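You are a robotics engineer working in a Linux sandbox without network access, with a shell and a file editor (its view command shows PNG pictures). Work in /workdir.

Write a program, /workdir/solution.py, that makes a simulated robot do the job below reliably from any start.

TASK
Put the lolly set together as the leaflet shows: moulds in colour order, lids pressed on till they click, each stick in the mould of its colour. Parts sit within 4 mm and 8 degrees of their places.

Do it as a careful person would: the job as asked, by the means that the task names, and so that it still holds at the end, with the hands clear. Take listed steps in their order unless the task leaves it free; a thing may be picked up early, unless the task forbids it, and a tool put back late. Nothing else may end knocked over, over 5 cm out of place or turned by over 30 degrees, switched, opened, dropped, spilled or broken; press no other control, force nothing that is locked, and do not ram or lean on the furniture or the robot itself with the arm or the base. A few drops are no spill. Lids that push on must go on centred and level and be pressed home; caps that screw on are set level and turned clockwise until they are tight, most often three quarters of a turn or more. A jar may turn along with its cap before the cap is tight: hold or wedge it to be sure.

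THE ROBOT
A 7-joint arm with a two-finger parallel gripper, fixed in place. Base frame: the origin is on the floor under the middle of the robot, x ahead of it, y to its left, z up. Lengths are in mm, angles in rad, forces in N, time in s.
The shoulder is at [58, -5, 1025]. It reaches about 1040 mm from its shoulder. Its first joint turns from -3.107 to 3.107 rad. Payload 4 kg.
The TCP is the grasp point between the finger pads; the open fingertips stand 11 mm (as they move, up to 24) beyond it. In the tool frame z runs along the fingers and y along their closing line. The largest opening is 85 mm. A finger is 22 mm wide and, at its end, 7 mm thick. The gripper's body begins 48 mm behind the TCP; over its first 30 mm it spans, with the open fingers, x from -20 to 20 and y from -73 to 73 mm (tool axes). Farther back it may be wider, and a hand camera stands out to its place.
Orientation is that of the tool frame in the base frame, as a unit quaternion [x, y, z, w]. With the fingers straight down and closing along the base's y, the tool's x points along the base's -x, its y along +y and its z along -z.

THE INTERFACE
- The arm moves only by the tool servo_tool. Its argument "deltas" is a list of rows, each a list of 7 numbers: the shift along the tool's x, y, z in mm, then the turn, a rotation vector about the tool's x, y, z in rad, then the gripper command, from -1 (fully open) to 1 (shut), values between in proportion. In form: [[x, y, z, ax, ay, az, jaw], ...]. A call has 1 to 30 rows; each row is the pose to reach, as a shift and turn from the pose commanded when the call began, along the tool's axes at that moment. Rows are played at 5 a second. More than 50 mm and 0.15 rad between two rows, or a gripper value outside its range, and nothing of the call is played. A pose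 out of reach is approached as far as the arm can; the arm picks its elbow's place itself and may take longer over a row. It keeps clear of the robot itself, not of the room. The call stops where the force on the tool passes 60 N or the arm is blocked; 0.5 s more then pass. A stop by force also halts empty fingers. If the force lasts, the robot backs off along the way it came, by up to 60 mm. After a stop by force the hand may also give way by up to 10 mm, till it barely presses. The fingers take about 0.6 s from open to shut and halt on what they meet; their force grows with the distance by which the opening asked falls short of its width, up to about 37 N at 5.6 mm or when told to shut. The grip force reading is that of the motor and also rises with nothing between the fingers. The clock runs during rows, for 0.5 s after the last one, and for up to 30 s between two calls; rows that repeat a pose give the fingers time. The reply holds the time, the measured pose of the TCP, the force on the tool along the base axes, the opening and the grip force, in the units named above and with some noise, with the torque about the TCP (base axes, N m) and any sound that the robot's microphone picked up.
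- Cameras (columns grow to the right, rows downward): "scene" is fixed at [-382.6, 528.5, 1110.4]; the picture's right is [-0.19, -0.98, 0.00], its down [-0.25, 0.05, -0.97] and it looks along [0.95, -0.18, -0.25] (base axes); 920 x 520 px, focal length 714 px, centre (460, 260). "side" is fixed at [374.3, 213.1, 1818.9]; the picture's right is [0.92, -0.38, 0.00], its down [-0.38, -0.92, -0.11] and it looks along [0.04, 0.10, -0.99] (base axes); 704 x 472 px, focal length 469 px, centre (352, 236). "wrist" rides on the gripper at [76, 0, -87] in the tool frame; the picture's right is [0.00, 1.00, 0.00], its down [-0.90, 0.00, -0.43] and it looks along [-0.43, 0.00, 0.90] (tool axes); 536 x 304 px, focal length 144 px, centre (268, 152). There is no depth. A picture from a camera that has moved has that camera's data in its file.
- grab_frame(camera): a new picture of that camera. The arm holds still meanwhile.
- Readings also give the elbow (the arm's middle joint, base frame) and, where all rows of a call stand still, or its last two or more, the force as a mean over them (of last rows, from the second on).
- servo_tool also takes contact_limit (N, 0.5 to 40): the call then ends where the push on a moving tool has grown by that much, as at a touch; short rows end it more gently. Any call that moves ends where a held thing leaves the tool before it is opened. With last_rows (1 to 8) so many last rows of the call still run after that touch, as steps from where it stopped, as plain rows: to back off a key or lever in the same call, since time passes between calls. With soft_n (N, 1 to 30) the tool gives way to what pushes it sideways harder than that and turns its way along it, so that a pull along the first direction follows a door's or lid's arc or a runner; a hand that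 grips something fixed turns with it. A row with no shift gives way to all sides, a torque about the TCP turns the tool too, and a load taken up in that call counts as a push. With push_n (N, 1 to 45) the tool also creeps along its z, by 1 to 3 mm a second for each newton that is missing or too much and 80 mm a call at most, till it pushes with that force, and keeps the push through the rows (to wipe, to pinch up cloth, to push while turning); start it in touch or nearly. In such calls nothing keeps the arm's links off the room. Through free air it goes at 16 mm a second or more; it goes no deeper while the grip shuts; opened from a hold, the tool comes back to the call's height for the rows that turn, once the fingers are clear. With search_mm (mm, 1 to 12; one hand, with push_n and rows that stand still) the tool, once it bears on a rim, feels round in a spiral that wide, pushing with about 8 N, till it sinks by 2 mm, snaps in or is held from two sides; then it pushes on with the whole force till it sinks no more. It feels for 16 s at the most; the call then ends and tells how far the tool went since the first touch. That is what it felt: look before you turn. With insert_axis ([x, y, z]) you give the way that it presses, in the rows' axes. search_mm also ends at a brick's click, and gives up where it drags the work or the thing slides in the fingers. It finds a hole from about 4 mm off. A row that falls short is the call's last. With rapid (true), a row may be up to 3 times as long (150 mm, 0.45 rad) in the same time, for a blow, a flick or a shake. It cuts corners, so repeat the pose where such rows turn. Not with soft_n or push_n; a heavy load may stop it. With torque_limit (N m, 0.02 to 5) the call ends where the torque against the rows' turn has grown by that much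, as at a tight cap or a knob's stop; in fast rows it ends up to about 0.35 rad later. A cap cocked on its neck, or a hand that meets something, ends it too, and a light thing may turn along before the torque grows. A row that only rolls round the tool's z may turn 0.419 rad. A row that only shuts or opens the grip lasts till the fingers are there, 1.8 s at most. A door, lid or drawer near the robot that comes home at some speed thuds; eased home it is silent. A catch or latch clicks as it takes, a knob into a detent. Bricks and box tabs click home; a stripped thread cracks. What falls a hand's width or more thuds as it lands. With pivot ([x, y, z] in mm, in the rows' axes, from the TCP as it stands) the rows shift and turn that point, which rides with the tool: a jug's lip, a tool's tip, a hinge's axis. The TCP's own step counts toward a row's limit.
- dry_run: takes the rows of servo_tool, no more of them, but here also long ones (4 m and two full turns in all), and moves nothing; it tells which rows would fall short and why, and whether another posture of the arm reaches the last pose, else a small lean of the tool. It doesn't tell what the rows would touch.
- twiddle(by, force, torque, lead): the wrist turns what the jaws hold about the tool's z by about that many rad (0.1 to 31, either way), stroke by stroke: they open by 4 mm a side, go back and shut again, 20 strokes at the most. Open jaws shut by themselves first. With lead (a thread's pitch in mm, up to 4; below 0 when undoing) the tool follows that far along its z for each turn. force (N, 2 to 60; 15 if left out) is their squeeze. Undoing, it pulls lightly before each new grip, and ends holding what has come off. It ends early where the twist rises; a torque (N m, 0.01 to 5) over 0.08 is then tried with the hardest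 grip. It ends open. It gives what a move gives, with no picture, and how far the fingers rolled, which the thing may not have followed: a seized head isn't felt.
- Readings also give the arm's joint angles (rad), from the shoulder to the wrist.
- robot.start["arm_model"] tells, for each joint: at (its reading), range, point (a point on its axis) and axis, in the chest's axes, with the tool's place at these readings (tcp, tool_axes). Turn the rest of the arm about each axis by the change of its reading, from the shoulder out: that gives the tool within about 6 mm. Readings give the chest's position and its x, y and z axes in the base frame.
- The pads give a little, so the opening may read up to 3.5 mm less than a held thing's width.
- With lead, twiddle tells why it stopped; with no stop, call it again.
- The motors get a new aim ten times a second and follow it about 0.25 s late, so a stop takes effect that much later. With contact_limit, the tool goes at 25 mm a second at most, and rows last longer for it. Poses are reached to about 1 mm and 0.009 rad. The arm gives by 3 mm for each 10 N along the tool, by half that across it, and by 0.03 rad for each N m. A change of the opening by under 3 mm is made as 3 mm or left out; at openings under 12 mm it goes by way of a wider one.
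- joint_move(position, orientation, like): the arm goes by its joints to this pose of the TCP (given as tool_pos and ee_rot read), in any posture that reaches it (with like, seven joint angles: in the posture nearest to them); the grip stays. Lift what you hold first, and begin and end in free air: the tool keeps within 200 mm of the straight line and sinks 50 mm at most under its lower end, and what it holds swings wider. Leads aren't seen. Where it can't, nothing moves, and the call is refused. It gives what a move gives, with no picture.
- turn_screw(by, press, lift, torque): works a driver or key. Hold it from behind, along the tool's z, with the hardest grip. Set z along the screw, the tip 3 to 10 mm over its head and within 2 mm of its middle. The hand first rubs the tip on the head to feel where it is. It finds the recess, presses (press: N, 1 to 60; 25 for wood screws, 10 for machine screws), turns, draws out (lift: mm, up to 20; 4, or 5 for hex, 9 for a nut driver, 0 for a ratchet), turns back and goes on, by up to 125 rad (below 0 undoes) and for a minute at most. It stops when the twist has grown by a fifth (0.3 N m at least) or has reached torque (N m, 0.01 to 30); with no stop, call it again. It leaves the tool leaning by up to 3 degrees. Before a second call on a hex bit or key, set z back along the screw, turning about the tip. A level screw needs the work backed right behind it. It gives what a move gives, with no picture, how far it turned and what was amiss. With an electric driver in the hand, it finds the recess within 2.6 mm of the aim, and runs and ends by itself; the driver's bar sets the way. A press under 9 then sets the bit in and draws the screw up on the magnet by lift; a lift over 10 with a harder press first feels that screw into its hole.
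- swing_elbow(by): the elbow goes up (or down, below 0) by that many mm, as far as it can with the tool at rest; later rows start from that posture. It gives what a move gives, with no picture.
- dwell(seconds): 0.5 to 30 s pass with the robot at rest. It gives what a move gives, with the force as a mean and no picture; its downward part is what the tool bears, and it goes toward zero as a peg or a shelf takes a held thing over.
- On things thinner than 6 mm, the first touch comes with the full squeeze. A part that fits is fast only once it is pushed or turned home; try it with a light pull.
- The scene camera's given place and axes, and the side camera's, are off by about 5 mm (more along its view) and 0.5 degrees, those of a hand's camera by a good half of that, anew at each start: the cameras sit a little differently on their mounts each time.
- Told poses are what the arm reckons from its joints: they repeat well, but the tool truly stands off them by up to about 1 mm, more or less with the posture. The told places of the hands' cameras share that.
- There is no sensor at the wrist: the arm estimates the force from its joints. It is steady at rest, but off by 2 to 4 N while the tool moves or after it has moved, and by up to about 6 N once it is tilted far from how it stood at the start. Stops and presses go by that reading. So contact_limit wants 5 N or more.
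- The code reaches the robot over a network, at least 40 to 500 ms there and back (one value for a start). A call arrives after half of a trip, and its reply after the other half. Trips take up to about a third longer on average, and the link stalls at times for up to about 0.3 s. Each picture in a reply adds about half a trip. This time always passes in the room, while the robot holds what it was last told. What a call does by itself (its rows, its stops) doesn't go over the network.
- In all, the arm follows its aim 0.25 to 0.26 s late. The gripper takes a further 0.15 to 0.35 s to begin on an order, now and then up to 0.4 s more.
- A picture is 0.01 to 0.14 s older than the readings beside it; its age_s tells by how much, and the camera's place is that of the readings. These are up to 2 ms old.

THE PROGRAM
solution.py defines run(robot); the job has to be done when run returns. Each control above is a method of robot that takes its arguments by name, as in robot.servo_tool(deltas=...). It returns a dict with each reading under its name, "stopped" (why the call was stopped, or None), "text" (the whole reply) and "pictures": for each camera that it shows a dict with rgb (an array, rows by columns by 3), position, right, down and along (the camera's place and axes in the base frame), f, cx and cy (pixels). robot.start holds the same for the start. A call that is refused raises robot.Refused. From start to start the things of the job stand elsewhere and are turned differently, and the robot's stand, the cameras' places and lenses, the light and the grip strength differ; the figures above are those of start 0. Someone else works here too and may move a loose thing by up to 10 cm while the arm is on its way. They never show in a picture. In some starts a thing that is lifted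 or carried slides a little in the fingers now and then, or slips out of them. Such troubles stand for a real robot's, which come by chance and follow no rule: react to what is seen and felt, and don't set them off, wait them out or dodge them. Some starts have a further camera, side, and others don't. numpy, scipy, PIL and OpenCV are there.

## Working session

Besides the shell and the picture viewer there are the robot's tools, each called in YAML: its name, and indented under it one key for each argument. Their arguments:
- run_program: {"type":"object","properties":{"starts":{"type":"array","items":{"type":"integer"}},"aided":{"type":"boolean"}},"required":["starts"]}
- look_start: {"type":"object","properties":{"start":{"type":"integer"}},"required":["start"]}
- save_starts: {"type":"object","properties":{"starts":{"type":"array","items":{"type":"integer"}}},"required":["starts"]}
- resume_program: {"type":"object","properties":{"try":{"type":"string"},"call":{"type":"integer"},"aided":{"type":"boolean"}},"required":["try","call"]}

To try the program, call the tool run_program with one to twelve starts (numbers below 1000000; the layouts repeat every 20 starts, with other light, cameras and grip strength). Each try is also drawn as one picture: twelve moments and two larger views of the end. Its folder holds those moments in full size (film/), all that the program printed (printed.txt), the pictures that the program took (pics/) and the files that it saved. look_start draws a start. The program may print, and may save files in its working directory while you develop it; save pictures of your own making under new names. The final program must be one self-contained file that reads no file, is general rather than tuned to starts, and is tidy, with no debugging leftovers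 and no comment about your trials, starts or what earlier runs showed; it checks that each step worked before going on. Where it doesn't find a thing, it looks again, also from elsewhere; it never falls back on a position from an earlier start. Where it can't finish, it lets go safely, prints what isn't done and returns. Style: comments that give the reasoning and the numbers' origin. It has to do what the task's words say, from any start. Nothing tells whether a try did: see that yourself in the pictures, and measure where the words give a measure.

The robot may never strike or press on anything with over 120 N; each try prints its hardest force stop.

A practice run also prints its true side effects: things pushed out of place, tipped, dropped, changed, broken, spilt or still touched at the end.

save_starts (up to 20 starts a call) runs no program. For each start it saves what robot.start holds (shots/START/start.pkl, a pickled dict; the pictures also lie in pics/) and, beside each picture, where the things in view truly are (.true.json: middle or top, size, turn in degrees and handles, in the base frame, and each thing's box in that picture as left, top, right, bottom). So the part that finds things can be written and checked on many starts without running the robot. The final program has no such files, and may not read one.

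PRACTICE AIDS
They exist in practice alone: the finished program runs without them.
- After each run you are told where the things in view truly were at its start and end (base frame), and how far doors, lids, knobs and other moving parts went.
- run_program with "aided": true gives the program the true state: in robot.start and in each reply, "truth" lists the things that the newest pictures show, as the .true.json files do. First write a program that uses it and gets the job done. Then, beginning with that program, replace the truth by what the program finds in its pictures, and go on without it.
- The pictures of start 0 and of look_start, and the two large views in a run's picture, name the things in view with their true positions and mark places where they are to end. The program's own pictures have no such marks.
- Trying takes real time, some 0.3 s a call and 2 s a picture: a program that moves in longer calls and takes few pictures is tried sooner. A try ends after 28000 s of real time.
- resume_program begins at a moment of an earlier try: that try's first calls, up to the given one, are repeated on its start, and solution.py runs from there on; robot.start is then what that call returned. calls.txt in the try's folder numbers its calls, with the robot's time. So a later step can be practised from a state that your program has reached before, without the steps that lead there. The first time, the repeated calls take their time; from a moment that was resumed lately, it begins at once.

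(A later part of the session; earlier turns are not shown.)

```bash
cd /workdir && ls && wc -l src/*.py && cat src/h_job.py
```

```text
cal.pkl
cl.py
crop.py
dev.py
dev_tail.py
ed.py
ex1.py
ex2.py
ex3.py
ex4.py
ex5.py
ex6.py
ex7.py
ex8.py
g_plan_rake.bak
lg.py
lib0.py
pics
replay.py
res.py
runs
scenes
sheet.py
shots
sol014.py
solution.py
src
start0
summ.py
t_ab.py
t_cal.py
t_cal2.py
t_cal3.py
t_cal4.py
t_col.py
t_ct.py
t_d.py
t_dim.py
t_dim2.py
t_dim3.py
t_dim4.py
t_find.py
t_hm.py
t_ih.py
t_j.py
t_lid.py
t_ortho.py
t_p2.py
t_p3.py
t_plan.py
t_rm.py
t_s2.py
t_s3.py
t_s4.py
t_sl.py
t_survey.py
t_tab.py
t_tab2.py
v
    91 src/a_geom.py
   149 src/b_shapes.py
   193 src/c_vision.py
   209 src/d_arm.py
   285 src/e_find.py
   348 src/f_scene.py
   397 src/g_plan.py
   393 src/h_job.py
  2065 total


# ----------------------------------------------------------------------------
# The job
# ----------------------------------------------------------------------------

# Where to try next when a part meets the rim of its place (mm; across and along the rack's holes).
DITHER = ((0, 0), (0, 0), (0.7, 0), (-0.7, 0), (0, 0.8), (0, -0.8), (1.3, 0), (-1.3, 0), (0, 0))


def sits(found, place):
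    """The task allows 4 mm and 8 degrees; the pictures take up some of that."""
    return norm((found - place)[:3, 3]) < 3.5 and norm(rotvec(inverse(facing(place, found)) @ found)) < 0.12


def any_of(steps):
    return next(filter(None, steps), None)


class Job:
    def __init__(self, robot):
        self.robot, self.arm = robot, Arm(robot)
        self.scene = Scene(robot, self.arm)
        self.planner = Planner(self.scene)
        self.grip, self.wish = None, None  # how the part in the hand is held, and where it is meant to go
        self.above = {}  # by hole: a picture of the mould, taken while the hand was still empty
        self.surveys = 0
        self.searches = {shape: 0 for shape in KINDS}  # looks round for a part that could not be had
        self.fresh = False  # nothing has been touched since the last look round

    def travel(self, tool):
        if self.arm.flipped():
            self.withdraw()
        self.arm.raise_elbow()
        self.arm.fly(self.planner.route(self.arm, tool, self.scene.load()))

    def back_off(self, height=CLEAR):
        bend, end = (backed_off(self.arm.aim, distance) for distance in (20, height))
        self.arm.fly(between(self.arm.aim, bend, 12) + between(bend, end, 20))

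    def open_to(self, width):
        """Sets the empty fingers up where they have room for it."""
        low = self.scene.table + OVERHEAD - self.arm.aim[2, 3]
        if low > 5:
            self.travel(self.scene.kin.within_reach(raised(self.arm.aim, low)))
        self.arm.set_jaw(width)

    def withdraw(self):
        """Straight up from wherever the hand is, and to the middle, high above everything."""
        arm, scene = self.arm, self.scene
        middle = scene.kin.stance(scene.kin.around(scene.bearing, 450, scene.table + 280), 0.3)

        def rise(height):
            arm.play(arm.path([arm.aim, scene.kin.within_reach(at_height(arm.aim, height))], [height] * 2))

        arm.play(between(arm.aim, backed_off(arm.aim, 20), 10))
        rise(middle[2, 3])
        if not arm.flipped():
            with suppress(Trouble):
                return arm.fly_high(middle, middle[2, 3])
        # A move by the joints may sink by 50 mm.
        rise(middle[2, 3] + 60)
        arm.unflip(raised(middle, 60))

    def approach(self, part, tool, opening):
        """Goes above that pose of the tool, and finds the part anew from close by."""
        scene = self.scene
        self.open_to(opening)
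        self.travel(backed_off(tool, CLEAR) if opening else raised(tool, 25))
        view, fresh, self.fresh = scene.look(), self.fresh, False
        if not fresh:
            scene.check(view, [part])
        fit = scene.confirm(part, [view], part.pose)
        if fit:
            part.pose = settled(fit.pose)
        elif scene.gone(part, [view]):
            self.planner.failed += [(part, tool)] * fresh
            part.pose = None
            raise Trouble(f"the {part.name} is not where it was")

    # --- taking a part

    def pick(self, move):
        arm, scene, part, grip = self.arm, self.scene, move.part, move.grip
        self.above = {move.target.index: self.view_from_above(move)}
        self.approach(part, part.pose @ grip.hold, move.opening)
        tool = part.pose @ grip.hold
        try:
            arm.line(backed_off(tool, 28), 12)
            arm.feel(backed_off(tool, 20), 5, 7)
            if arm.feel(tool, 5, 7):
                arm.line(raised(arm.at, 1.5))
                if norm((arm.at - tool)[:3, 3]) > 5:
                    raise Trouble(f"the fingers met something above the {part.name}")
            # Asking for 9 mm less gives the full squeeze, and tells an empty hand by its width.
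            arm.set_jaw(grip.width - 9)
            if abs(arm.width - grip.width) > 4:
                arm.set_jaw(move.opening)
                raise Trouble(f"the fingers missed the {part.name}")
        except Trouble:
            self.planner.failed.append((part, tool))
            part.pose = None
            raise
        # Closing has centred the part and squared it to the pads.
        off = (inverse(arm.at) @ tool)[:3, 3] * [1, 0, 1]
        scene.held, self.grip, self.wish = part, grip, move.target
        scene.in_hand = scene.as_taken = shift(*off) @ inverse(grip.hold)
        scene.swing = 0.04 if tilt_of(part.pose) > 0.01 else 0.02 if part.shape is STICK else 0.008
        self.back_off(CLEAR + 25 * scene.over_rack(part.pose[:3, 3]))  # there it is up to 60 mm deep

    def push(self, plan):
        """Shoves the part along with the side of the shut fingertips."""
        arm, scene, part = self.arm, self.scene, plan.part
        planned = part.pose
        self.approach(part, plan.start, 0)
        start, end = (shift(*(part.pose - planned)[:2, 3], 0) @ tool for tool in (plan.start, plan.end))
        self.planner.failed.append((part, start))  # if it has to be done again, then another way
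        arm.line(raised(start, 18), 10)
        if arm.feel(start, 3, 6) and (arm.at - start)[2, 3] > 3:
            raise Trouble(f"the fingertips met something behind the {part.name}")
        arm.feel(end, 5, 7)
        LOG('pushed', part.name, plan.stroke, (arm.at - end)[:3, 3], arm.force)
        part.pose = shift(*(plan.stroke + (arm.at - end)[:3, 3])[:2], 0) @ part.pose
        free = shift(*-3 * plan.stroke / norm(plan.stroke)) @ arm.at
        arm.fly(between(arm.aim, free) + between(free, raised(free, 25), 10))
        fit = scene.fit_near(part, [scene.look()], part.pose, (6, 1, 0.02, 0.3), (8, 6, 4, 3, 2, 1.5))
        LOG('after push', part.name, 1, fit)
        part.pose = settled(fit.pose) if fit.support > 0.55 else None
        if part.pose is None:
            raise Trouble(f"the {part.name} did not go where it was pushed")

    # --- putting it in its place

    def open_holes(self, part):
        """The holes at which the part could go home now."""
        below = {MOULD: None, LID: MOULD, STICK: LID}[part.shape]
        return [index for index in (range(5) if part.shape is LID else [part.label])
                if not self.scene.seated(part.shape, index) and (not below or self.scene.seated(below, index))]

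    def destination(self):
        """Where the held part can go, the way it really sits in the hand: to the wished
        target if possible, else to another hole, else to a rest."""
        planner, part, wish = self.planner, self.scene.held, self.wish
        grip = Grip(part.shape, self.grip.axis, inverse(self.scene.in_hand))
        grip.width = self.grip.width
        goals = [goal for index in self.open_holes(part) for goal in planner.goals(part, index)]
        move = None
        if wish:
            wished = [wish] if wish.index is None else planner.goals(part, wish.index)
            move = planner.best([(part, None)], wished, grip) or planner.best([(part, None)], goals, grip)
        move = move or planner.detour(part, goals, grip)
        if not move:
            raise Trouble(f"there is no place for the {part.name}")
        return move

    def view_from_above(self, move):
        """For a lid, which has less than 1 mm of play: a picture with the camera straight
        over its mould, or nearly so. There an error in the height does not shift it."""
        scene, target = self.scene, move.target
        if move.part.shape is not LID or target.index is None:
            return []
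        hover = raised(target.pose @ move.grip.hold, target.entry + HOVER + 8)
        offset = np.r_[(target.pose - hover @ scene.mount)[:2, 3], 0]
        solids = hand_solids(round(self.arm.width)) + scene.load()
        for angle in (0, 0.6, -0.6, 1.2, -1.2):
            tool = shift(*carry(turn(0, 0, angle), offset)) @ hover
            if scene.kin.reaches(tool) and gap_to(self.planner.cloud(), tool, solids, 15.0) >= 14:
                self.travel(tool)
                return [scene.look()]
        return []

    def locate(self, target, views):
        """The target as these pictures show it: the rack's hole, the mould's rim or the lid's slot."""
        scene, shape = self.scene, self.scene.held.shape
        if target.index is None:
            return target.pose
        fit = scene.fit_rack(views[-1:], scene.rack.pose, (3, 2, 1.5))
        LOG('rack', '', len(views), fit)
        if fit.seen > 30 and fit.support < 0.3:
            raise Trouble("the rack has been moved")
        if fit.seen > 60 and (shape is MOULD or norm(fit.x[:2]) > 3):
            scene.move_rack(shift(0, 0, -fit.x[2]) @ fit.pose)
            views = views[-1:]
        place = scene.seat(shape, target.index)
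        if shape is not MOULD:
            base = scene.seated(MOULD if shape is LID else LID, target.index)
            fit = scene.fit_near(base, views, base.pose, (1.5, 0.4, 0.015, 0.03), (3, 2, 1.5, 1.2))
            LOG('base', base.name, len(views), fit)
            if fit.seen > 20 and fit.support < 0.25:
                raise Trouble(f"the {base.name} is not where it was")
            base.pose = fit.pose
            top = carry(fit.pose, base.shape.hull.high * UP)
            place = flat_pose(*top[:2], place[2, 3], yaw_of(fit.pose))
        return facing(place, target.pose)

    def insert(self):
        """Lowers the held part into its place. If it lands on the rim: up, look, try again."""
        arm, scene, part = self.arm, self.scene, self.scene.held
        for tries, dither in enumerate(DITHER):
            for _ in range(3):
                move = self.destination()
                self.wish = target = move.target
                views = self.above.pop(target.index, None) or self.view_from_above(move)
                self.travel(raised(target.pose @ move.grip.hold, target.entry + HOVER))
                views.append(scene.look())
                if not scene.fit_in_hand(views[-1], doubtful=tries > 3):
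                    break
            place = self.locate(target, views)
            if target.index is None and not self.fresh:
                scene.check(views[-1])
            self.fresh = False
            tool = place @ shift(*np.array(dither) * (1 if part.shape is LID else 2), 0) @ inverse(scene.in_hand)
            arm.line(raised(tool, target.entry + 6), 8)
            arm.feel(raised(tool, -1.5), 2.5 if part.shape is LID else 5, 6)
            left = (arm.at - tool)[2, 3]
            LOG('insert', part.name, dither, round(left, 1), arm.force, np.degrees(np.arccos(-tool[2, 2])).round())
            # A lid has to be on its mould; other parts sink the last bit by their own weight.
            if left < (3.5 if part.shape is LID and target.index is not None else 15):
                return move, place
            arm.line(raised(tool, target.entry + HOVER), 15)
        self.planner.failed.append((part, tool))
        self.wish = None  # so it is put down and taken anew
        raise Trouble(f"the {part.name} does not go in")

    def press(self, limits):
        """Presses down ever harder till the lid clicks, and takes the load off again."""
        arm, start = self.arm, self.arm.aim
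        for limit in limits:
            if "snap" in arm.heard or (start - arm.at)[2, 3] > 9:
                break
            # The arm gives by about 0.8 mm for each newton.
            arm.feel(raised(start, -10 - limit), 2.5 if limit < 40 else 5, limit)
            LOG('press', limit, arm.force, (start - arm.at)[2, 3].round(1), arm.heard)
            arm.line(raised(start, (arm.at - start)[2, 3] + 0.5))
        return "snap" in arm.heard

    def press_with_fingertips(self, lid):
        """For a lid that is stiffer than the pads can hold, or that has dropped into its place."""
        arm, tool = self.arm, self.planner.presser(lid)
        if tool is None:
            raise Trouble("there is no room to press the lid")
        self.open_to(0)
        self.travel(raised(tool, 12))
        arm.heard = ""
        arm.feel(raised(tool, -4), 2.5, 6)
        lid.clicked = self.press((25, 40, 40))
        arm.line(raised(tool, 25), 12)

    def put(self):
        arm, scene, part = self.arm, self.scene, self.scene.held
        arm.heard = ""
        move, place = self.insert()
        index = move.target.index
        if part.shape is LID and index is not None:
            part.clicked = self.press((14, 24))
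        elif arm.force[2] > 3:
            arm.line(raised(arm.at, 0.3))
        arm.set_jaw(move.release)
        scene.held, part.pose = None, place
        self.back_off()
        fit = scene.confirm(part, [scene.look()], place)
        if fit:
            part.pose = settled(fit.pose)
        if not part.clicked and not (fit and (index is None or sits(fit.pose, place))):
            raise Trouble(f"the {part.name} does not sit as it should")
        if index in self.open_holes(part):
            self.count_home(part, index)

    def count_home(self, part, index):
        part.pose[2, 3] = self.scene.seat(part.shape, index)[2, 3]
        if part.shape is LID:
            if not part.clicked:
                self.press_with_fingertips(part)
            part.pose[2, 3] -= 1.3  # the click's travel
        part.hole = index

    # --- the order of work

    def step_for(self, parts):
        """The next Move or Push for these parts of one kind, hole by hole; or None."""
        scene, planner = self.scene, self.planner
        astray = [part for part in parts if scene.over_rack(part.pose[:3, 3])]  # these are in the others' way
        for group, index in product((astray, parts), range(5)):
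            ready = [part for part in group if index in self.open_holes(part)]
            goals = planner.goals(ready[0], index) if ready else []
            if goals:
                move = (planner.best([(part, part.pose) for part in ready], goals)
                        or any_of(planner.detour(part, goals) for part in ready))
                if move:
                    # Free and firm grips score above 4.5. Sticks need not make way for one another.
                    cramped = move.score < 4.5 and move.part.shape is not STICK
                    return (cramped and planner.clearing(move.part, urgent=False)) or move
        return (any_of(planner.best([(part, part.pose)], planner.rests(part)) for part in astray)
                or any_of(planner.clearing(part, urgent=True) for part in parts)
                or any_of(planner.pushing(part) for part in parts if np.ptp(part.corners()[:, 2]) < 32))

    def next_step(self):
        """Moulds from red to blue, then lids, then sticks. A later step of the leaflet is
        begun early only if a part can't be had even after three more looks round."""
        scene = self.scene
        for parts in (scene.moulds, scene.lids, scene.sticks):
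            for part in parts:  # a part that has slipped just above its place may be in it
                for index in self.open_holes(part) if part.hole is None and part.pose is not None else ():
                    if sits(part.pose, scene.seat(part.shape, index)):
                        self.count_home(part, index)
            waiting = [part for part in parts if part.hole is None and self.open_holes(part)]
            step = self.step_for([part for part in waiting if part.pose is not None])
            if step:
                return step
            if waiting and self.searches[waiting[0].shape] < 3:
                self.searches[waiting[0].shape] += 1
                raise Trouble(f"the {waiting[0].name} can't be {'found' if waiting[0].pose is None else 'taken'}")
        return None

    def look_round(self):
        """Gets clear of whatever was touched, and finds everything anew."""
        arm, scene = self.arm, self.scene
        self.above = {}
        if scene.rim is None:
            scene.first_survey()
        else:
            self.feel_load()
            self.withdraw()
            if scene.held:
                scene.fit_in_hand(scene.look())
            else:
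                arm.set_jaw(85)
            self.surveys += 1
            scene.survey((0, 0.17, -0.17)[self.surveys % 3])
        self.fresh = True

    def feel_load(self):
        """Fingers that have lost their part shut by 9 mm more."""
        arm, scene = self.arm, self.scene
        arm.take(self.robot.dwell(seconds=1.0))
        if scene.held and abs(arm.width - self.grip.width) > 5:
            print(f"The {scene.held.name} has slipped out of the fingers.")
            scene.held.pose, scene.held = None, None

    def work(self):
        """Ends when a fresh look round leaves nothing to do."""
        unsure = True
        for _ in range(60):  # fifteen parts, and plenty of room for detours and mishaps
            try:
                if unsure:
                    self.look_round()
                    unsure = False
                step = None if self.scene.held else self.next_step()
                if isinstance(step, Move):
                    self.pick(step)
                if self.scene.held:
                    self.put()
                elif step:
                    self.push(step)
                elif self.fresh:
                    return
                else:
                    unsure = True
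            except Exception as what:  # a Trouble, a refused call, or an odd picture that upset a fit
                print(f"Looking again: {what}.")
                LOG('trouble', what)
                unsure = True

    def let_go(self):
        """Sets down whatever is still held, and takes the hand clear."""
        arm, scene = self.arm, self.scene
        self.feel_load()
        if scene.held:
            self.wish = None
            try:
                self.put()
            except Trouble:
                if scene.held:  # down where it is, till it bears on something
                    arm.feel(raised(arm.aim, scene.table - arm.aim[2, 3]))
                    arm.set_jaw(self.grip.width + 10)
        if scene.table is not None:
            self.withdraw()

    def report(self):
        left = [part.name for part in self.scene.parts() if part.hole is None]
        left += [f"click of the lid on the {COLOURS[lid.hole]} mould"
                 for lid in self.scene.lids if lid.hole is not None and not lid.clicked]
        print(f"Not done: {', '.join(left)}." if left else "The lolly set is put together.")


def run(robot):
    job = Job(robot)
    job.work()
    try:
        job.let_go()
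    except (Trouble, robot.Refused) as what:
        print(f"The hand could not be taken clear: {what}.")
    job.report()
```

```bash
cd /workdir && cat src/g_plan.py
```

```text
# ----------------------------------------------------------------------------
# Choosing grips, places and ways
# ----------------------------------------------------------------------------

# How each kind of part is handled.
#   seat      height of its middle over the rack's middle, once it is home
#   entry     how far above that it first meets the hole, mould or slot
#   lean      the most that the hand may lean there; lids need a straight push
#   axis      the better closing line: 0 across its thin way, 1 across its wide way
#   points    (height on its axis, reach of the fingertips beyond that) of the grips
#   rests     turns about its wide way in which it lies or stands by itself
Kind = namedtuple("Kind", "seat entry lean axis points rests")
KINDS = {
    MOULD: Kind(23.0, 55.0, 1.1, 1, [*product((33, 25), (10, 6, 2, -2)), *product((0, -25), (5, 1))], (0, 1.53, -1.53)),
    LID: Kind(67.3, 7.5, 0.5, 1, [(0, depth) for depth in (4.5, 3, 1.5, 0, -1.5)], (0, np.pi / 2, -np.pi / 2)),
    STICK: Kind(66.0, 60.0, 0.95, 0, [(36, 10), *product((40, 28), (3, 0, -3))], (np.pi / 2, -np.pi / 2)),
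}
HOVER = 14.0  # a part waits this far above its entry
CLEAR = 45.0  # this far up the hand is clear of a part, and a part of the 30 mm deep block
OVERHEAD = 140.0  # at this height over the table the fingertips clear all loose parts

# A place to put a part. `index` is the hole of the rack, or None for a rest on the way.
Target = namedtuple("Target", "pose entry index worth")
Move = namedtuple("Move", "score part grip opening target release")
Push = namedtuple("Push", "score part start end stroke")


@lru_cache(maxsize=None)
def section(shape, axis):
    """Points 2 mm apart on the plane between the pads, and the body's thickness at each."""
    body = shape.solids[0]
    spans = [[0.0] if k == axis else np.arange(body.low[k] + 1, body.high[k], 2) for k in range(3)]
    points = np.array(list(product(*spans)))
    points = points[body.distance(points) < 0]
    faces = body.planes[body.planes[:, axis] > 0.1]
    return points, -2 * ((points @ faces[:, :3].T + faces[:, 3]) / faces[:, axis]).max(1)


class Grip:
    """`hold` is the tool's pose in the part's frame; the pads close along the part's `axis`."""

    def __init__(self, shape, axis, hold):
        self.axis, self.hold = axis, hold
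        points, thickness = section(shape, axis)
        x, _, z = carry(inverse(hold), points).T
        tip = fingertip(thickness.max())
        under = (abs(x) < 10) & (z < tip) & (z > tip - 38)
        self.area = 4.0 * under.sum()
        self.width = round(thickness[under].max() if under.any() else thickness.max())


@lru_cache(maxsize=None)
def grips_of(shape):
    """Both closing lines, the camera on either side, the fingers from all round."""
    grips = []
    angles = np.radians([4, 9, 16, 24, 33, 45, 58, 74, 90, 106, 122, 135, 150, 165])
    for axis, side, angle, (height, depth) in product((0, 1), (1, -1), [0, np.pi, *angles, *-angles],
                                                      KINDS[shape].points):
        closing = np.eye(3)[axis]
        fingers = carry(turn(*closing * angle), -UP)
        hold = pose(np.array([np.cross(side * closing, fingers), side * closing, fingers]).T, height * UP)
        grips.append(Grip(shape, axis, hold @ shift(0, 0, depth - fingertip(section(shape, axis)[1].max()))))
    return [grip for grip in grips if grip.area >= 70]


def backed_off(tool, distance):
    """Out the way the open hand comes in: square to its closing line first, then straight up."""
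    way = UP - tool[2, 1] * tool[:3, 1]
    return raised(shift(*way / norm(way) * min(distance, 20)) @ tool, max(distance - 20, 0))


def corners_of(solids):
    return np.vstack([solid.corners for solid in solids])


def touching(tool, point):
    """The tool shifted so that the lowest part of the shut fingertips is at the point."""
    tips = carry(tool, corners_of(hand_solids(0)[:4]))
    low = tips[:, 2].min()
    return shift(*point - np.r_[tips[tips[:, 2] < low + 1, :2].mean(0), low]) @ tool


def leaning_hands(pos, headings):
    leans = [(lean * np.cos(toward), lean * np.sin(toward), 0)
             for lean, toward in product((0.15, 0.3, 0.42, 0.52, 0.62), np.arange(36) * np.pi / 18)]
    return [hand_pose(pos, heading, lean) for heading, lean in product(headings, [(0, 0, 0)] + leans)]


def gap_to(cloud, tool, solids, most):
    """The least distance from bodies on the tool to the points, or `most` if it is more."""
    local = carry(inverse(tool), cloud)
    low, high = np.min([s.low for s in solids], 0), np.max([s.high for s in solids], 0)
    local = local[((local > low - most) & (local < high + most)).all(1)]
    for solid in solids:
        near = local[((local > solid.low - most) & (local < solid.high + most)).all(1)]
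        if len(near):
            most = min(most, solid.distance(near).min())
    return most


class Planner:
    def __init__(self, scene):
        self.scene, self.kin = scene, scene.kin
        self.failed = []  # (part, tool pose) of grips and approaches that went wrong
        self.aside = []  # parts that are thought away, to see whether moving them would help

    def cloud(self, *skip):
        """Points on everything that the hand could hit; mats count as floor."""
        return np.vstack([carry(thing.pose, thing.shape.skin)
                          for thing in self.scene.things(*skip, *self.aside) if thing.shape is not MAT])

    def floor_gap(self, points):
        mats = [thing.distance(points) for thing in self.scene.fixtures if thing.shape is MAT]
        return np.min([points[..., 2] - self.scene.table, *mats], axis=0)

    def off_floor(self, tool, hand):
        """The fingertips may come within 2 mm of it; the hand's body is known less well."""
        return all(self.floor_gap(carry(tool, corners_of(solids))).min() > least
                   for solids, least in ((hand[:4], 2), (hand[4:], 12)))

    def room(self, tool, grip, cloud):
        """(clearance, opening) for the hand to come or go at this pose. The cloud includes
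        the part itself, so that a wide opening wins wherever the neighbours allow it."""
        cloud = cloud[norm(cloud - tool[:3, 3], axis=1) < 380]
        shut = hand_solids(grip.width)
        if not self.off_floor(tool, shut):
            return -1, None
        # A hand that leans far brings its body down, whose shape is known only roughly.
        margin = 40 * max(np.arccos(-tool[2, 2].clip(-1, 1)) - 0.6, 0)
        best, limit = (-1, None), gap_to(cloud, tool, shut[4:], 8.0 + margin) - margin
        for spare in (18, 12, 8):
            gap, hand = limit, hand_solids(grip.width + spare)
            if min(gap, spare / 2) <= max(best[0], 2.5):
                break
            for distance in (0, 18, CLEAR):
                gap = gap_to(cloud, backed_off(tool, distance), hand, gap) if gap > 2.5 else gap
            if gap > max(best[0], 2.5) and self.off_floor(tool, hand):
                best = gap, grip.width + spare
        return best

    def comfort(self, part, tools, rise, most_lean):
        """A score for each tool pose that needs no look at the neighbours; -inf if the
        arm can't go there and straight up from there."""
        lean = np.arccos(np.clip(-tools[:, 2, 2], -1, 1))
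        able = self.kin.reaches(tools) & self.kin.reaches(raised(tools, rise))
        able &= (lean < most_lean) & (abs(tools[:, 2, 1]) < 0.6)
        # There may be a wall at the table's end: the wrist stays over the table or near the robot.
        wrist = tools[:, :3, 3] - self.kin.hand * tools[:, :3, 2]
        able &= ((self.scene.off_table(wrist) < np.maximum(self.scene.off_table(tools[:, :3, 3]) + 30, -20))
                 | (norm(wrist[:, :2] - self.kin.shoulder[:2], axis=1) < 430))
        slack, twist, _, roll = self.kin.posture(raised(tools, rise))
        score = -lean / most_lean - 0.05 * abs(roll) - 0.2 * twist - 0.02 * np.maximum(35 - slack, 0)
        # What has gone wrong once is avoided, and what has gone wrong twice is given up.
        failures = sum((abs(tools - tool) < [0.25, 0.25, 0.25, 25]).all((1, 2))
                       for other, tool in self.failed if other is part)
        return np.where(able & (failures < 2), score - 1.5 * failures, -np.inf)

    def best(self, places, targets, grip=None):
        """The best Move of one of the (part, pose) pairs to one of the targets, or None.
        With a grip, the part is in the hand already."""
        if not targets:
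            return None
        shape, held = places[0][0].shape, grip is not None
        kind, grips = KINDS[shape], [grip] if held else grips_of(shape)
        holds = np.array([g.hold for g in grips])
        firmness = np.array([1.5 * min(g.area / 280, 1) + 0.4 * (g.axis == kind.axis) for g in grips])
        picks = np.array([np.zeros(1) if held else self.comfort(part, place @ holds, CLEAR, 1.45)
                          for part, place in places])
        puts = np.array([target.worth + self.comfort(places[0][0], target.pose @ holds, max(target.entry + HOVER, CLEAR),
                                                     1.5 if target.index is None else kind.lean) for target in targets])
        scores = picks[:, None] + puts + firmness

        @lru_cache(maxsize=None)
        def surroundings(p, t):
            part, place = places[p]
            return np.vstack([self.cloud(part), carry(place if t is None else targets[t].pose, shape.skin)])

        @lru_cache(maxsize=None)
        def room(p, t, g):
            place = places[p][1] if t is None else targets[t].pose
            return self.room(place @ holds[g], grips[g], surroundings(p, t))

        # Clearances are dear, and add 4 at the most: stop when that can't help the rest.
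        best = None
        for flat in np.argsort(-scores, axis=None):
            p, t, g = np.unravel_index(flat, scores.shape)
            if scores[p, t, g] + 4 <= (best.score + 0.05 if best else -np.inf):
                break
            gap_in, opening = (8, None) if held else room(p, None, g)
            gap_out, release = room(p, t, g) if gap_in > 0 else (-1, None)
            score = scores[p, t, g] + 0.3 * gap_in + 0.2 * gap_out
            if gap_out > 0 and (best is None or score > best.score):
                best = Move(score, places[p][0], grips[g], opening, targets[t], release)
        return best

    def vacant(self, part, place):
        return all(other.distance(place[:3, 3]) > 12 for other in self.scene.things(part) if other.shape is part.shape)

    def goals(self, part, index, worth=0.0):
        """The part's place at that hole, if no other is there; it fits either way round."""
        place = self.scene.seat(part.shape, index)
        return [Target(place @ way, KINDS[part.shape].entry, index, worth)
                for way in (np.eye(4), HALF_TURN) if self.vacant(part, place)]

    def parking(self, stick):
        """A stick can wait upright in any finished lid but its own, which is the leaflet's
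        last step. Best is one away from the open moulds, whose own stick is not parked too."""
        scene, targets = self.scene, []
        for index, owner in enumerate(scene.sticks):
            if owner is not stick and scene.seated(LID, index):
                crowded = any(not scene.seated(LID, k) for k in (index - 1, index + 1) if 0 <= k < 5)
                parked = owner.pose is not None and scene.over_rack(owner.pose[:3, 3])
                targets += self.goals(stick, index, -0.5 * crowded - 1.0 * parked)
        return targets

    def rests(self, part):
        """Places to put a part down and take it anew: two open spots within easy reach,
        level under all of it, and for a stick the block's empty slots."""
        scene = self.scene
        spots = np.array([self.kin.around(scene.bearing + side, radius, scene.table + 4)
                          for side in np.arange(-1.0, 1.0, 0.025) for radius in range(400, 730, 12)])
        free, level = -scene.off_table(spots), np.inf
        for thing in scene.things(part):
            outside = (abs(carry(inverse(thing.pose), spots)[:, :2]) - thing.shape.hull.high[:2]).max(1)
            if thing.shape is MAT:
                level = np.minimum(level, abs(outside))
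            else:
                free = np.minimum(free, outside if thing.shape in (RACK, HOLDER) else thing.distance(spots))
        worth = np.minimum(free, 110) - 0.1 * abs(norm(spots[:, :2] - self.kin.shoulder[:2], axis=1) - 560)
        targets = []
        for tilt in KINDS[part.shape].rests:
            corners = carry(turn(0, tilt, 0), part.shape.corners)
            foot = norm(corners[:, :2], axis=1).max()
            merit = np.where(np.minimum(free - 10, level - 3) > foot, worth, -np.inf)
            for _ in range(2):
                if np.isfinite(merit.max()):
                    spot = spots[merit.argmax()]
                    merit[norm(spots - spot, axis=1) < 130] = -np.inf
                    height = scene.table + 8 * (self.floor_gap(spot) < 0) - corners[:, 2].min()
                    targets += [Target(flat_pose(*spot[:2], height, yaw) @ turn(0, tilt, 0), 8.0, None, 0.0)
                                for yaw in np.arange(12) * np.pi / 6]
        if part.shape is STICK:
            targets += [Target(slot @ way, 30.0, None, 0.0) for slot in scene.slots for way in (np.eye(4), HALF_TURN)
                        if all(other.distance(slot[:3, 3]) > 15 for other in scene.things() if other.shape in KINDS)]
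        return targets

    def can_take(self, part, place):
        return self.best([(part, place)], [Target(place, 0.0, None, 0.0)])

    def detour(self, part, goals, grip=None):
        """The first Move of the shortest chain of rests that ends at one of the goals:
        a part that lies the wrong way is turned and stood up step by step."""
        if not grip and not self.can_take(part, part.pose):
            return None
        rests = left = self.rests(part)
        for _ in range(3 if goals else 0):
            onward = [self.best([(part, rest.pose)], goals) for rest in left]
            leading = [rest._replace(worth=move.score - 5) for rest, move in zip(left, onward) if move]
            left = [rest for rest, move in zip(left, onward) if not move]
            if not leading:
                break
            move = self.best([(part, part.pose)], leading, grip)
            if move:
                return move
            goals = sorted(leading, key=lambda rest: -rest.worth)[:24]
        return self.best([(part, None)], rests, grip) if grip else None

    def clearing(self, part, urgent):
        """For a part that is hemmed in, as behind the row of sticks: a Move that takes its
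        nearest neighbour away, if that makes for a clearly better grip. Unless it is
        urgent, only sticks are moved, and only to where they can stay upright."""
        def apart(thing):
            return norm((thing.pose - part.pose)[:2, 3])

        near = sorted((other for other in self.scene.things(part) if other.shape in KINDS and other.hole is None
                       and apart(other) < 140 and (urgent or other.shape is STICK)), key=apart)
        now = self.can_take(part, part.pose)
        self.aside = near
        freed = self.can_take(part, part.pose)
        self.aside = []
        if not freed or (now and freed.score < now.score + (0.5 if urgent else 1.6)):
            return None
        for other in near:
            for targets in (self.parking(other) if other.shape is STICK else [], self.rests(other) if urgent else []):
                move = self.best([(other, other.pose)], [target for target in targets if apart(target) > 140])
                if move:
                    return move
        return None

    def presser(self, lid):
        """The best tool pose with the shut fingertips on the middle of a lid, or None."""
        top = carry(lid.pose, LID.hull.high * UP)
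        tools = np.array([touching(tool, top) for tool in leaning_hands(top, np.arange(8) * np.pi / 4)])
        scores, cloud = self.comfort(lid, tools, 25, 0.5), self.cloud(lid)
        return next((tools[k] for k in np.argsort(-scores)
                     if np.isfinite(scores[k]) and gap_to(cloud, tools[k], hand_solids(0), 6.0) > 5), None)

    def pushing(self, part):
        """For a flat part that no grip reaches, as beside the rack: the best Push that
        brings it within reach, or None. It is pushed from the side, since any weight on
        it would take the loose mat along."""
        scene, others = self.scene, [thing for thing in self.scene.things(part) if thing.shape is not MAT]

        def footing(place):
            return np.array([self.floor_gap(carry(place, points)).min() for points in (part.shape.skin, [(0, 0, 0)])])

        pushes = []
        for face in (side * axis for axis in part.pose[:3, :3].T if abs(axis[2]) < 0.5 for side in (1, -1)):
            face = face * [1, 1, 0] / norm(face[:2])
            hands = self.pushers(part, face)
            for veer in (0, 0.22, -0.22):  # a flat finger keeps the face square up to this angle
                left, good = hands, 0
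                for length in range(15, 240, 15):
                    stroke = carry(turn(0, 0, veer), face) * length
                    place = shift(*stroke) @ part.pose
                    left = [(score, start, end) for score, start, end in left
                            if self.finger_room(part, shift(*stroke) @ end) > 3]
                    if (not left or good > 2 or abs(footing(place) - footing(part.pose)).max() > 2.5
                            or scene.off_table(place[:3, 3]) > -35
                            or min(other.distance(carry(place, part.shape.skin)).min() for other in others) < 3):
                        break
                    # It may turn a little on the way, so it should end well inside a good stretch.
                    move = self.can_take(part, place)
                    good = good + 1 if move else 0
                    if move:
                        score, start, end = left[0]
                        score += move.score + 0.5 * good - length / 100 - 2 * abs(veer)
                        pushes.append(Push(score, part, start, shift(*stroke) @ end, stroke))
        return max(pushes, key=first, default=None)

    def finger_room(self, part, tool):
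        """How far the shut hand is from all but the part, up to 12 mm; -1 if it can't be there."""
        if not np.isfinite(self.comfort(part, tool[None], 20, 1.0)[0]) or not self.off_floor(tool, hand_solids(0)):
            return -1
        return min(gap_to(self.cloud(part), raised(tool, up), hand_solids(0), 12.0) for up in (0, 25))

    def pushers(self, part, face):
        """The best few (score, start, touch) of the shut hand, its fingertips 3 mm over
        the floor: where it comes down behind the part, and where it meets the part."""
        hand, own = hand_solids(0), carry(part.pose, part.shape.skin)
        middle = carry(part.pose, part.shape.solids[0].middle)
        behind = middle + face * (((own - middle) @ face).min() - 4)
        around = np.r_[behind[:2], self.scene.table + 4] + box(both(20), both(20), [0])
        behind[2] = self.scene.table + 3 + 8 * (self.floor_gap(around).min() < 0)
        headings = np.arctan2(face[1], face[0]) + np.add.outer(np.arange(4) * np.pi / 2, (0, 0.15, -0.15)).ravel()
        tools = np.array([touching(tool, behind) for tool in leaning_hands(behind, headings)])
        askew = abs(tools[:, :3, :2].transpose(0, 2, 1) @ face).min(1)  # a flat side should meet the part
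        scores = self.comfort(part, tools, 20, 1.0) - 2 * askew
        found = []
        for k, aside in product(np.argsort(-scores), (0, 5, -5)):
            if not np.isfinite(scores[k]) or len(found) >= 40:
                break
            start = shift(*np.cross(UP, face) * aside) @ tools[k]
            if self.finger_room(part, start) > 3:
                for _ in range(20):
                    if gap_to(own, start, hand, 5.0) > 4:
                        break
                    start = shift(*-1.5 * face) @ start
                gap = self.finger_room(part, start)
                if gap > 3:
                    found.append((scores[k] + gap / 3 - abs(aside) / 10, start, shift(*5 * face) @ start))
        return sorted(found, key=first, reverse=True)[:8]

    def headroom(self, tool, solids, cloud, need):
        """The least height at which the bodies on the tool keep that far off everything."""
        corners = corners_of(solids)
        for height in np.arange(tool[2, 3], self.scene.table + 400, 12):
            here = self.kin.within_reach(at_height(tool, height))
            if self.floor_gap(carry(here, corners)).min() >= need and gap_to(cloud, here, solids, 16.0) >= need:
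                return height
        raise Trouble("there is no free way")

    def route(self, arm, end, load):
        """Rows to `end` that keep the hand and its load 15 mm off everything; only close to
        the two ends may it be less. The empty hand stays above the height of a mould, in
        case one has been put in its way. A load goes low and away from the table's edge,
        so that it stays on the table if it should slip."""
        scene, start, cloud = self.scene, arm.aim, self.cloud()
        solids = hand_solids(round(arm.width)) + load
        inward = np.array([np.cos(scene.bearing), np.sin(scene.bearing), 0])
        ways = []
        for bulge in (0, 50, 100) if load and norm((end - start)[:2, 3]) > 100 else (0,):
            stations, heights = arm.across(start, end, bulge * inward, 22.0 if load else 30.0), []
            for tool in stations[1:-1]:
                aside = min(norm((tool - p)[:2, 3]) + 100 * norm((tool - p)[:3, :3], 2) for p in (start, end))
                least = min(start[2, 3], end[2, 3]) - 15 if load else scene.table + OVERHEAD
                heights.append(self.headroom(at_height(tool, least), solids, cloud, min(15, 0.5 * aside - 1)))
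            # Each stretch is as high as both its ends need, and short dips are not worth it.
            heights = ndimage.maximum_filter1d([start[2, 3], *heights, end[2, 3]], 3)
            poses = arm.path(stations, ndimage.grey_closing(heights, 5))
            places = np.array([tool[:3, 3] for tool in poses])
            # What falls may bounce about half as far as it fell.
            risk = np.exp(scene.off_table(places) / (0.5 * abs(places[:, 2] - scene.table) + 5)) + 0.01
            ways.append((risk.sum(), poses))
        return min(ways, key=first)[1]
```

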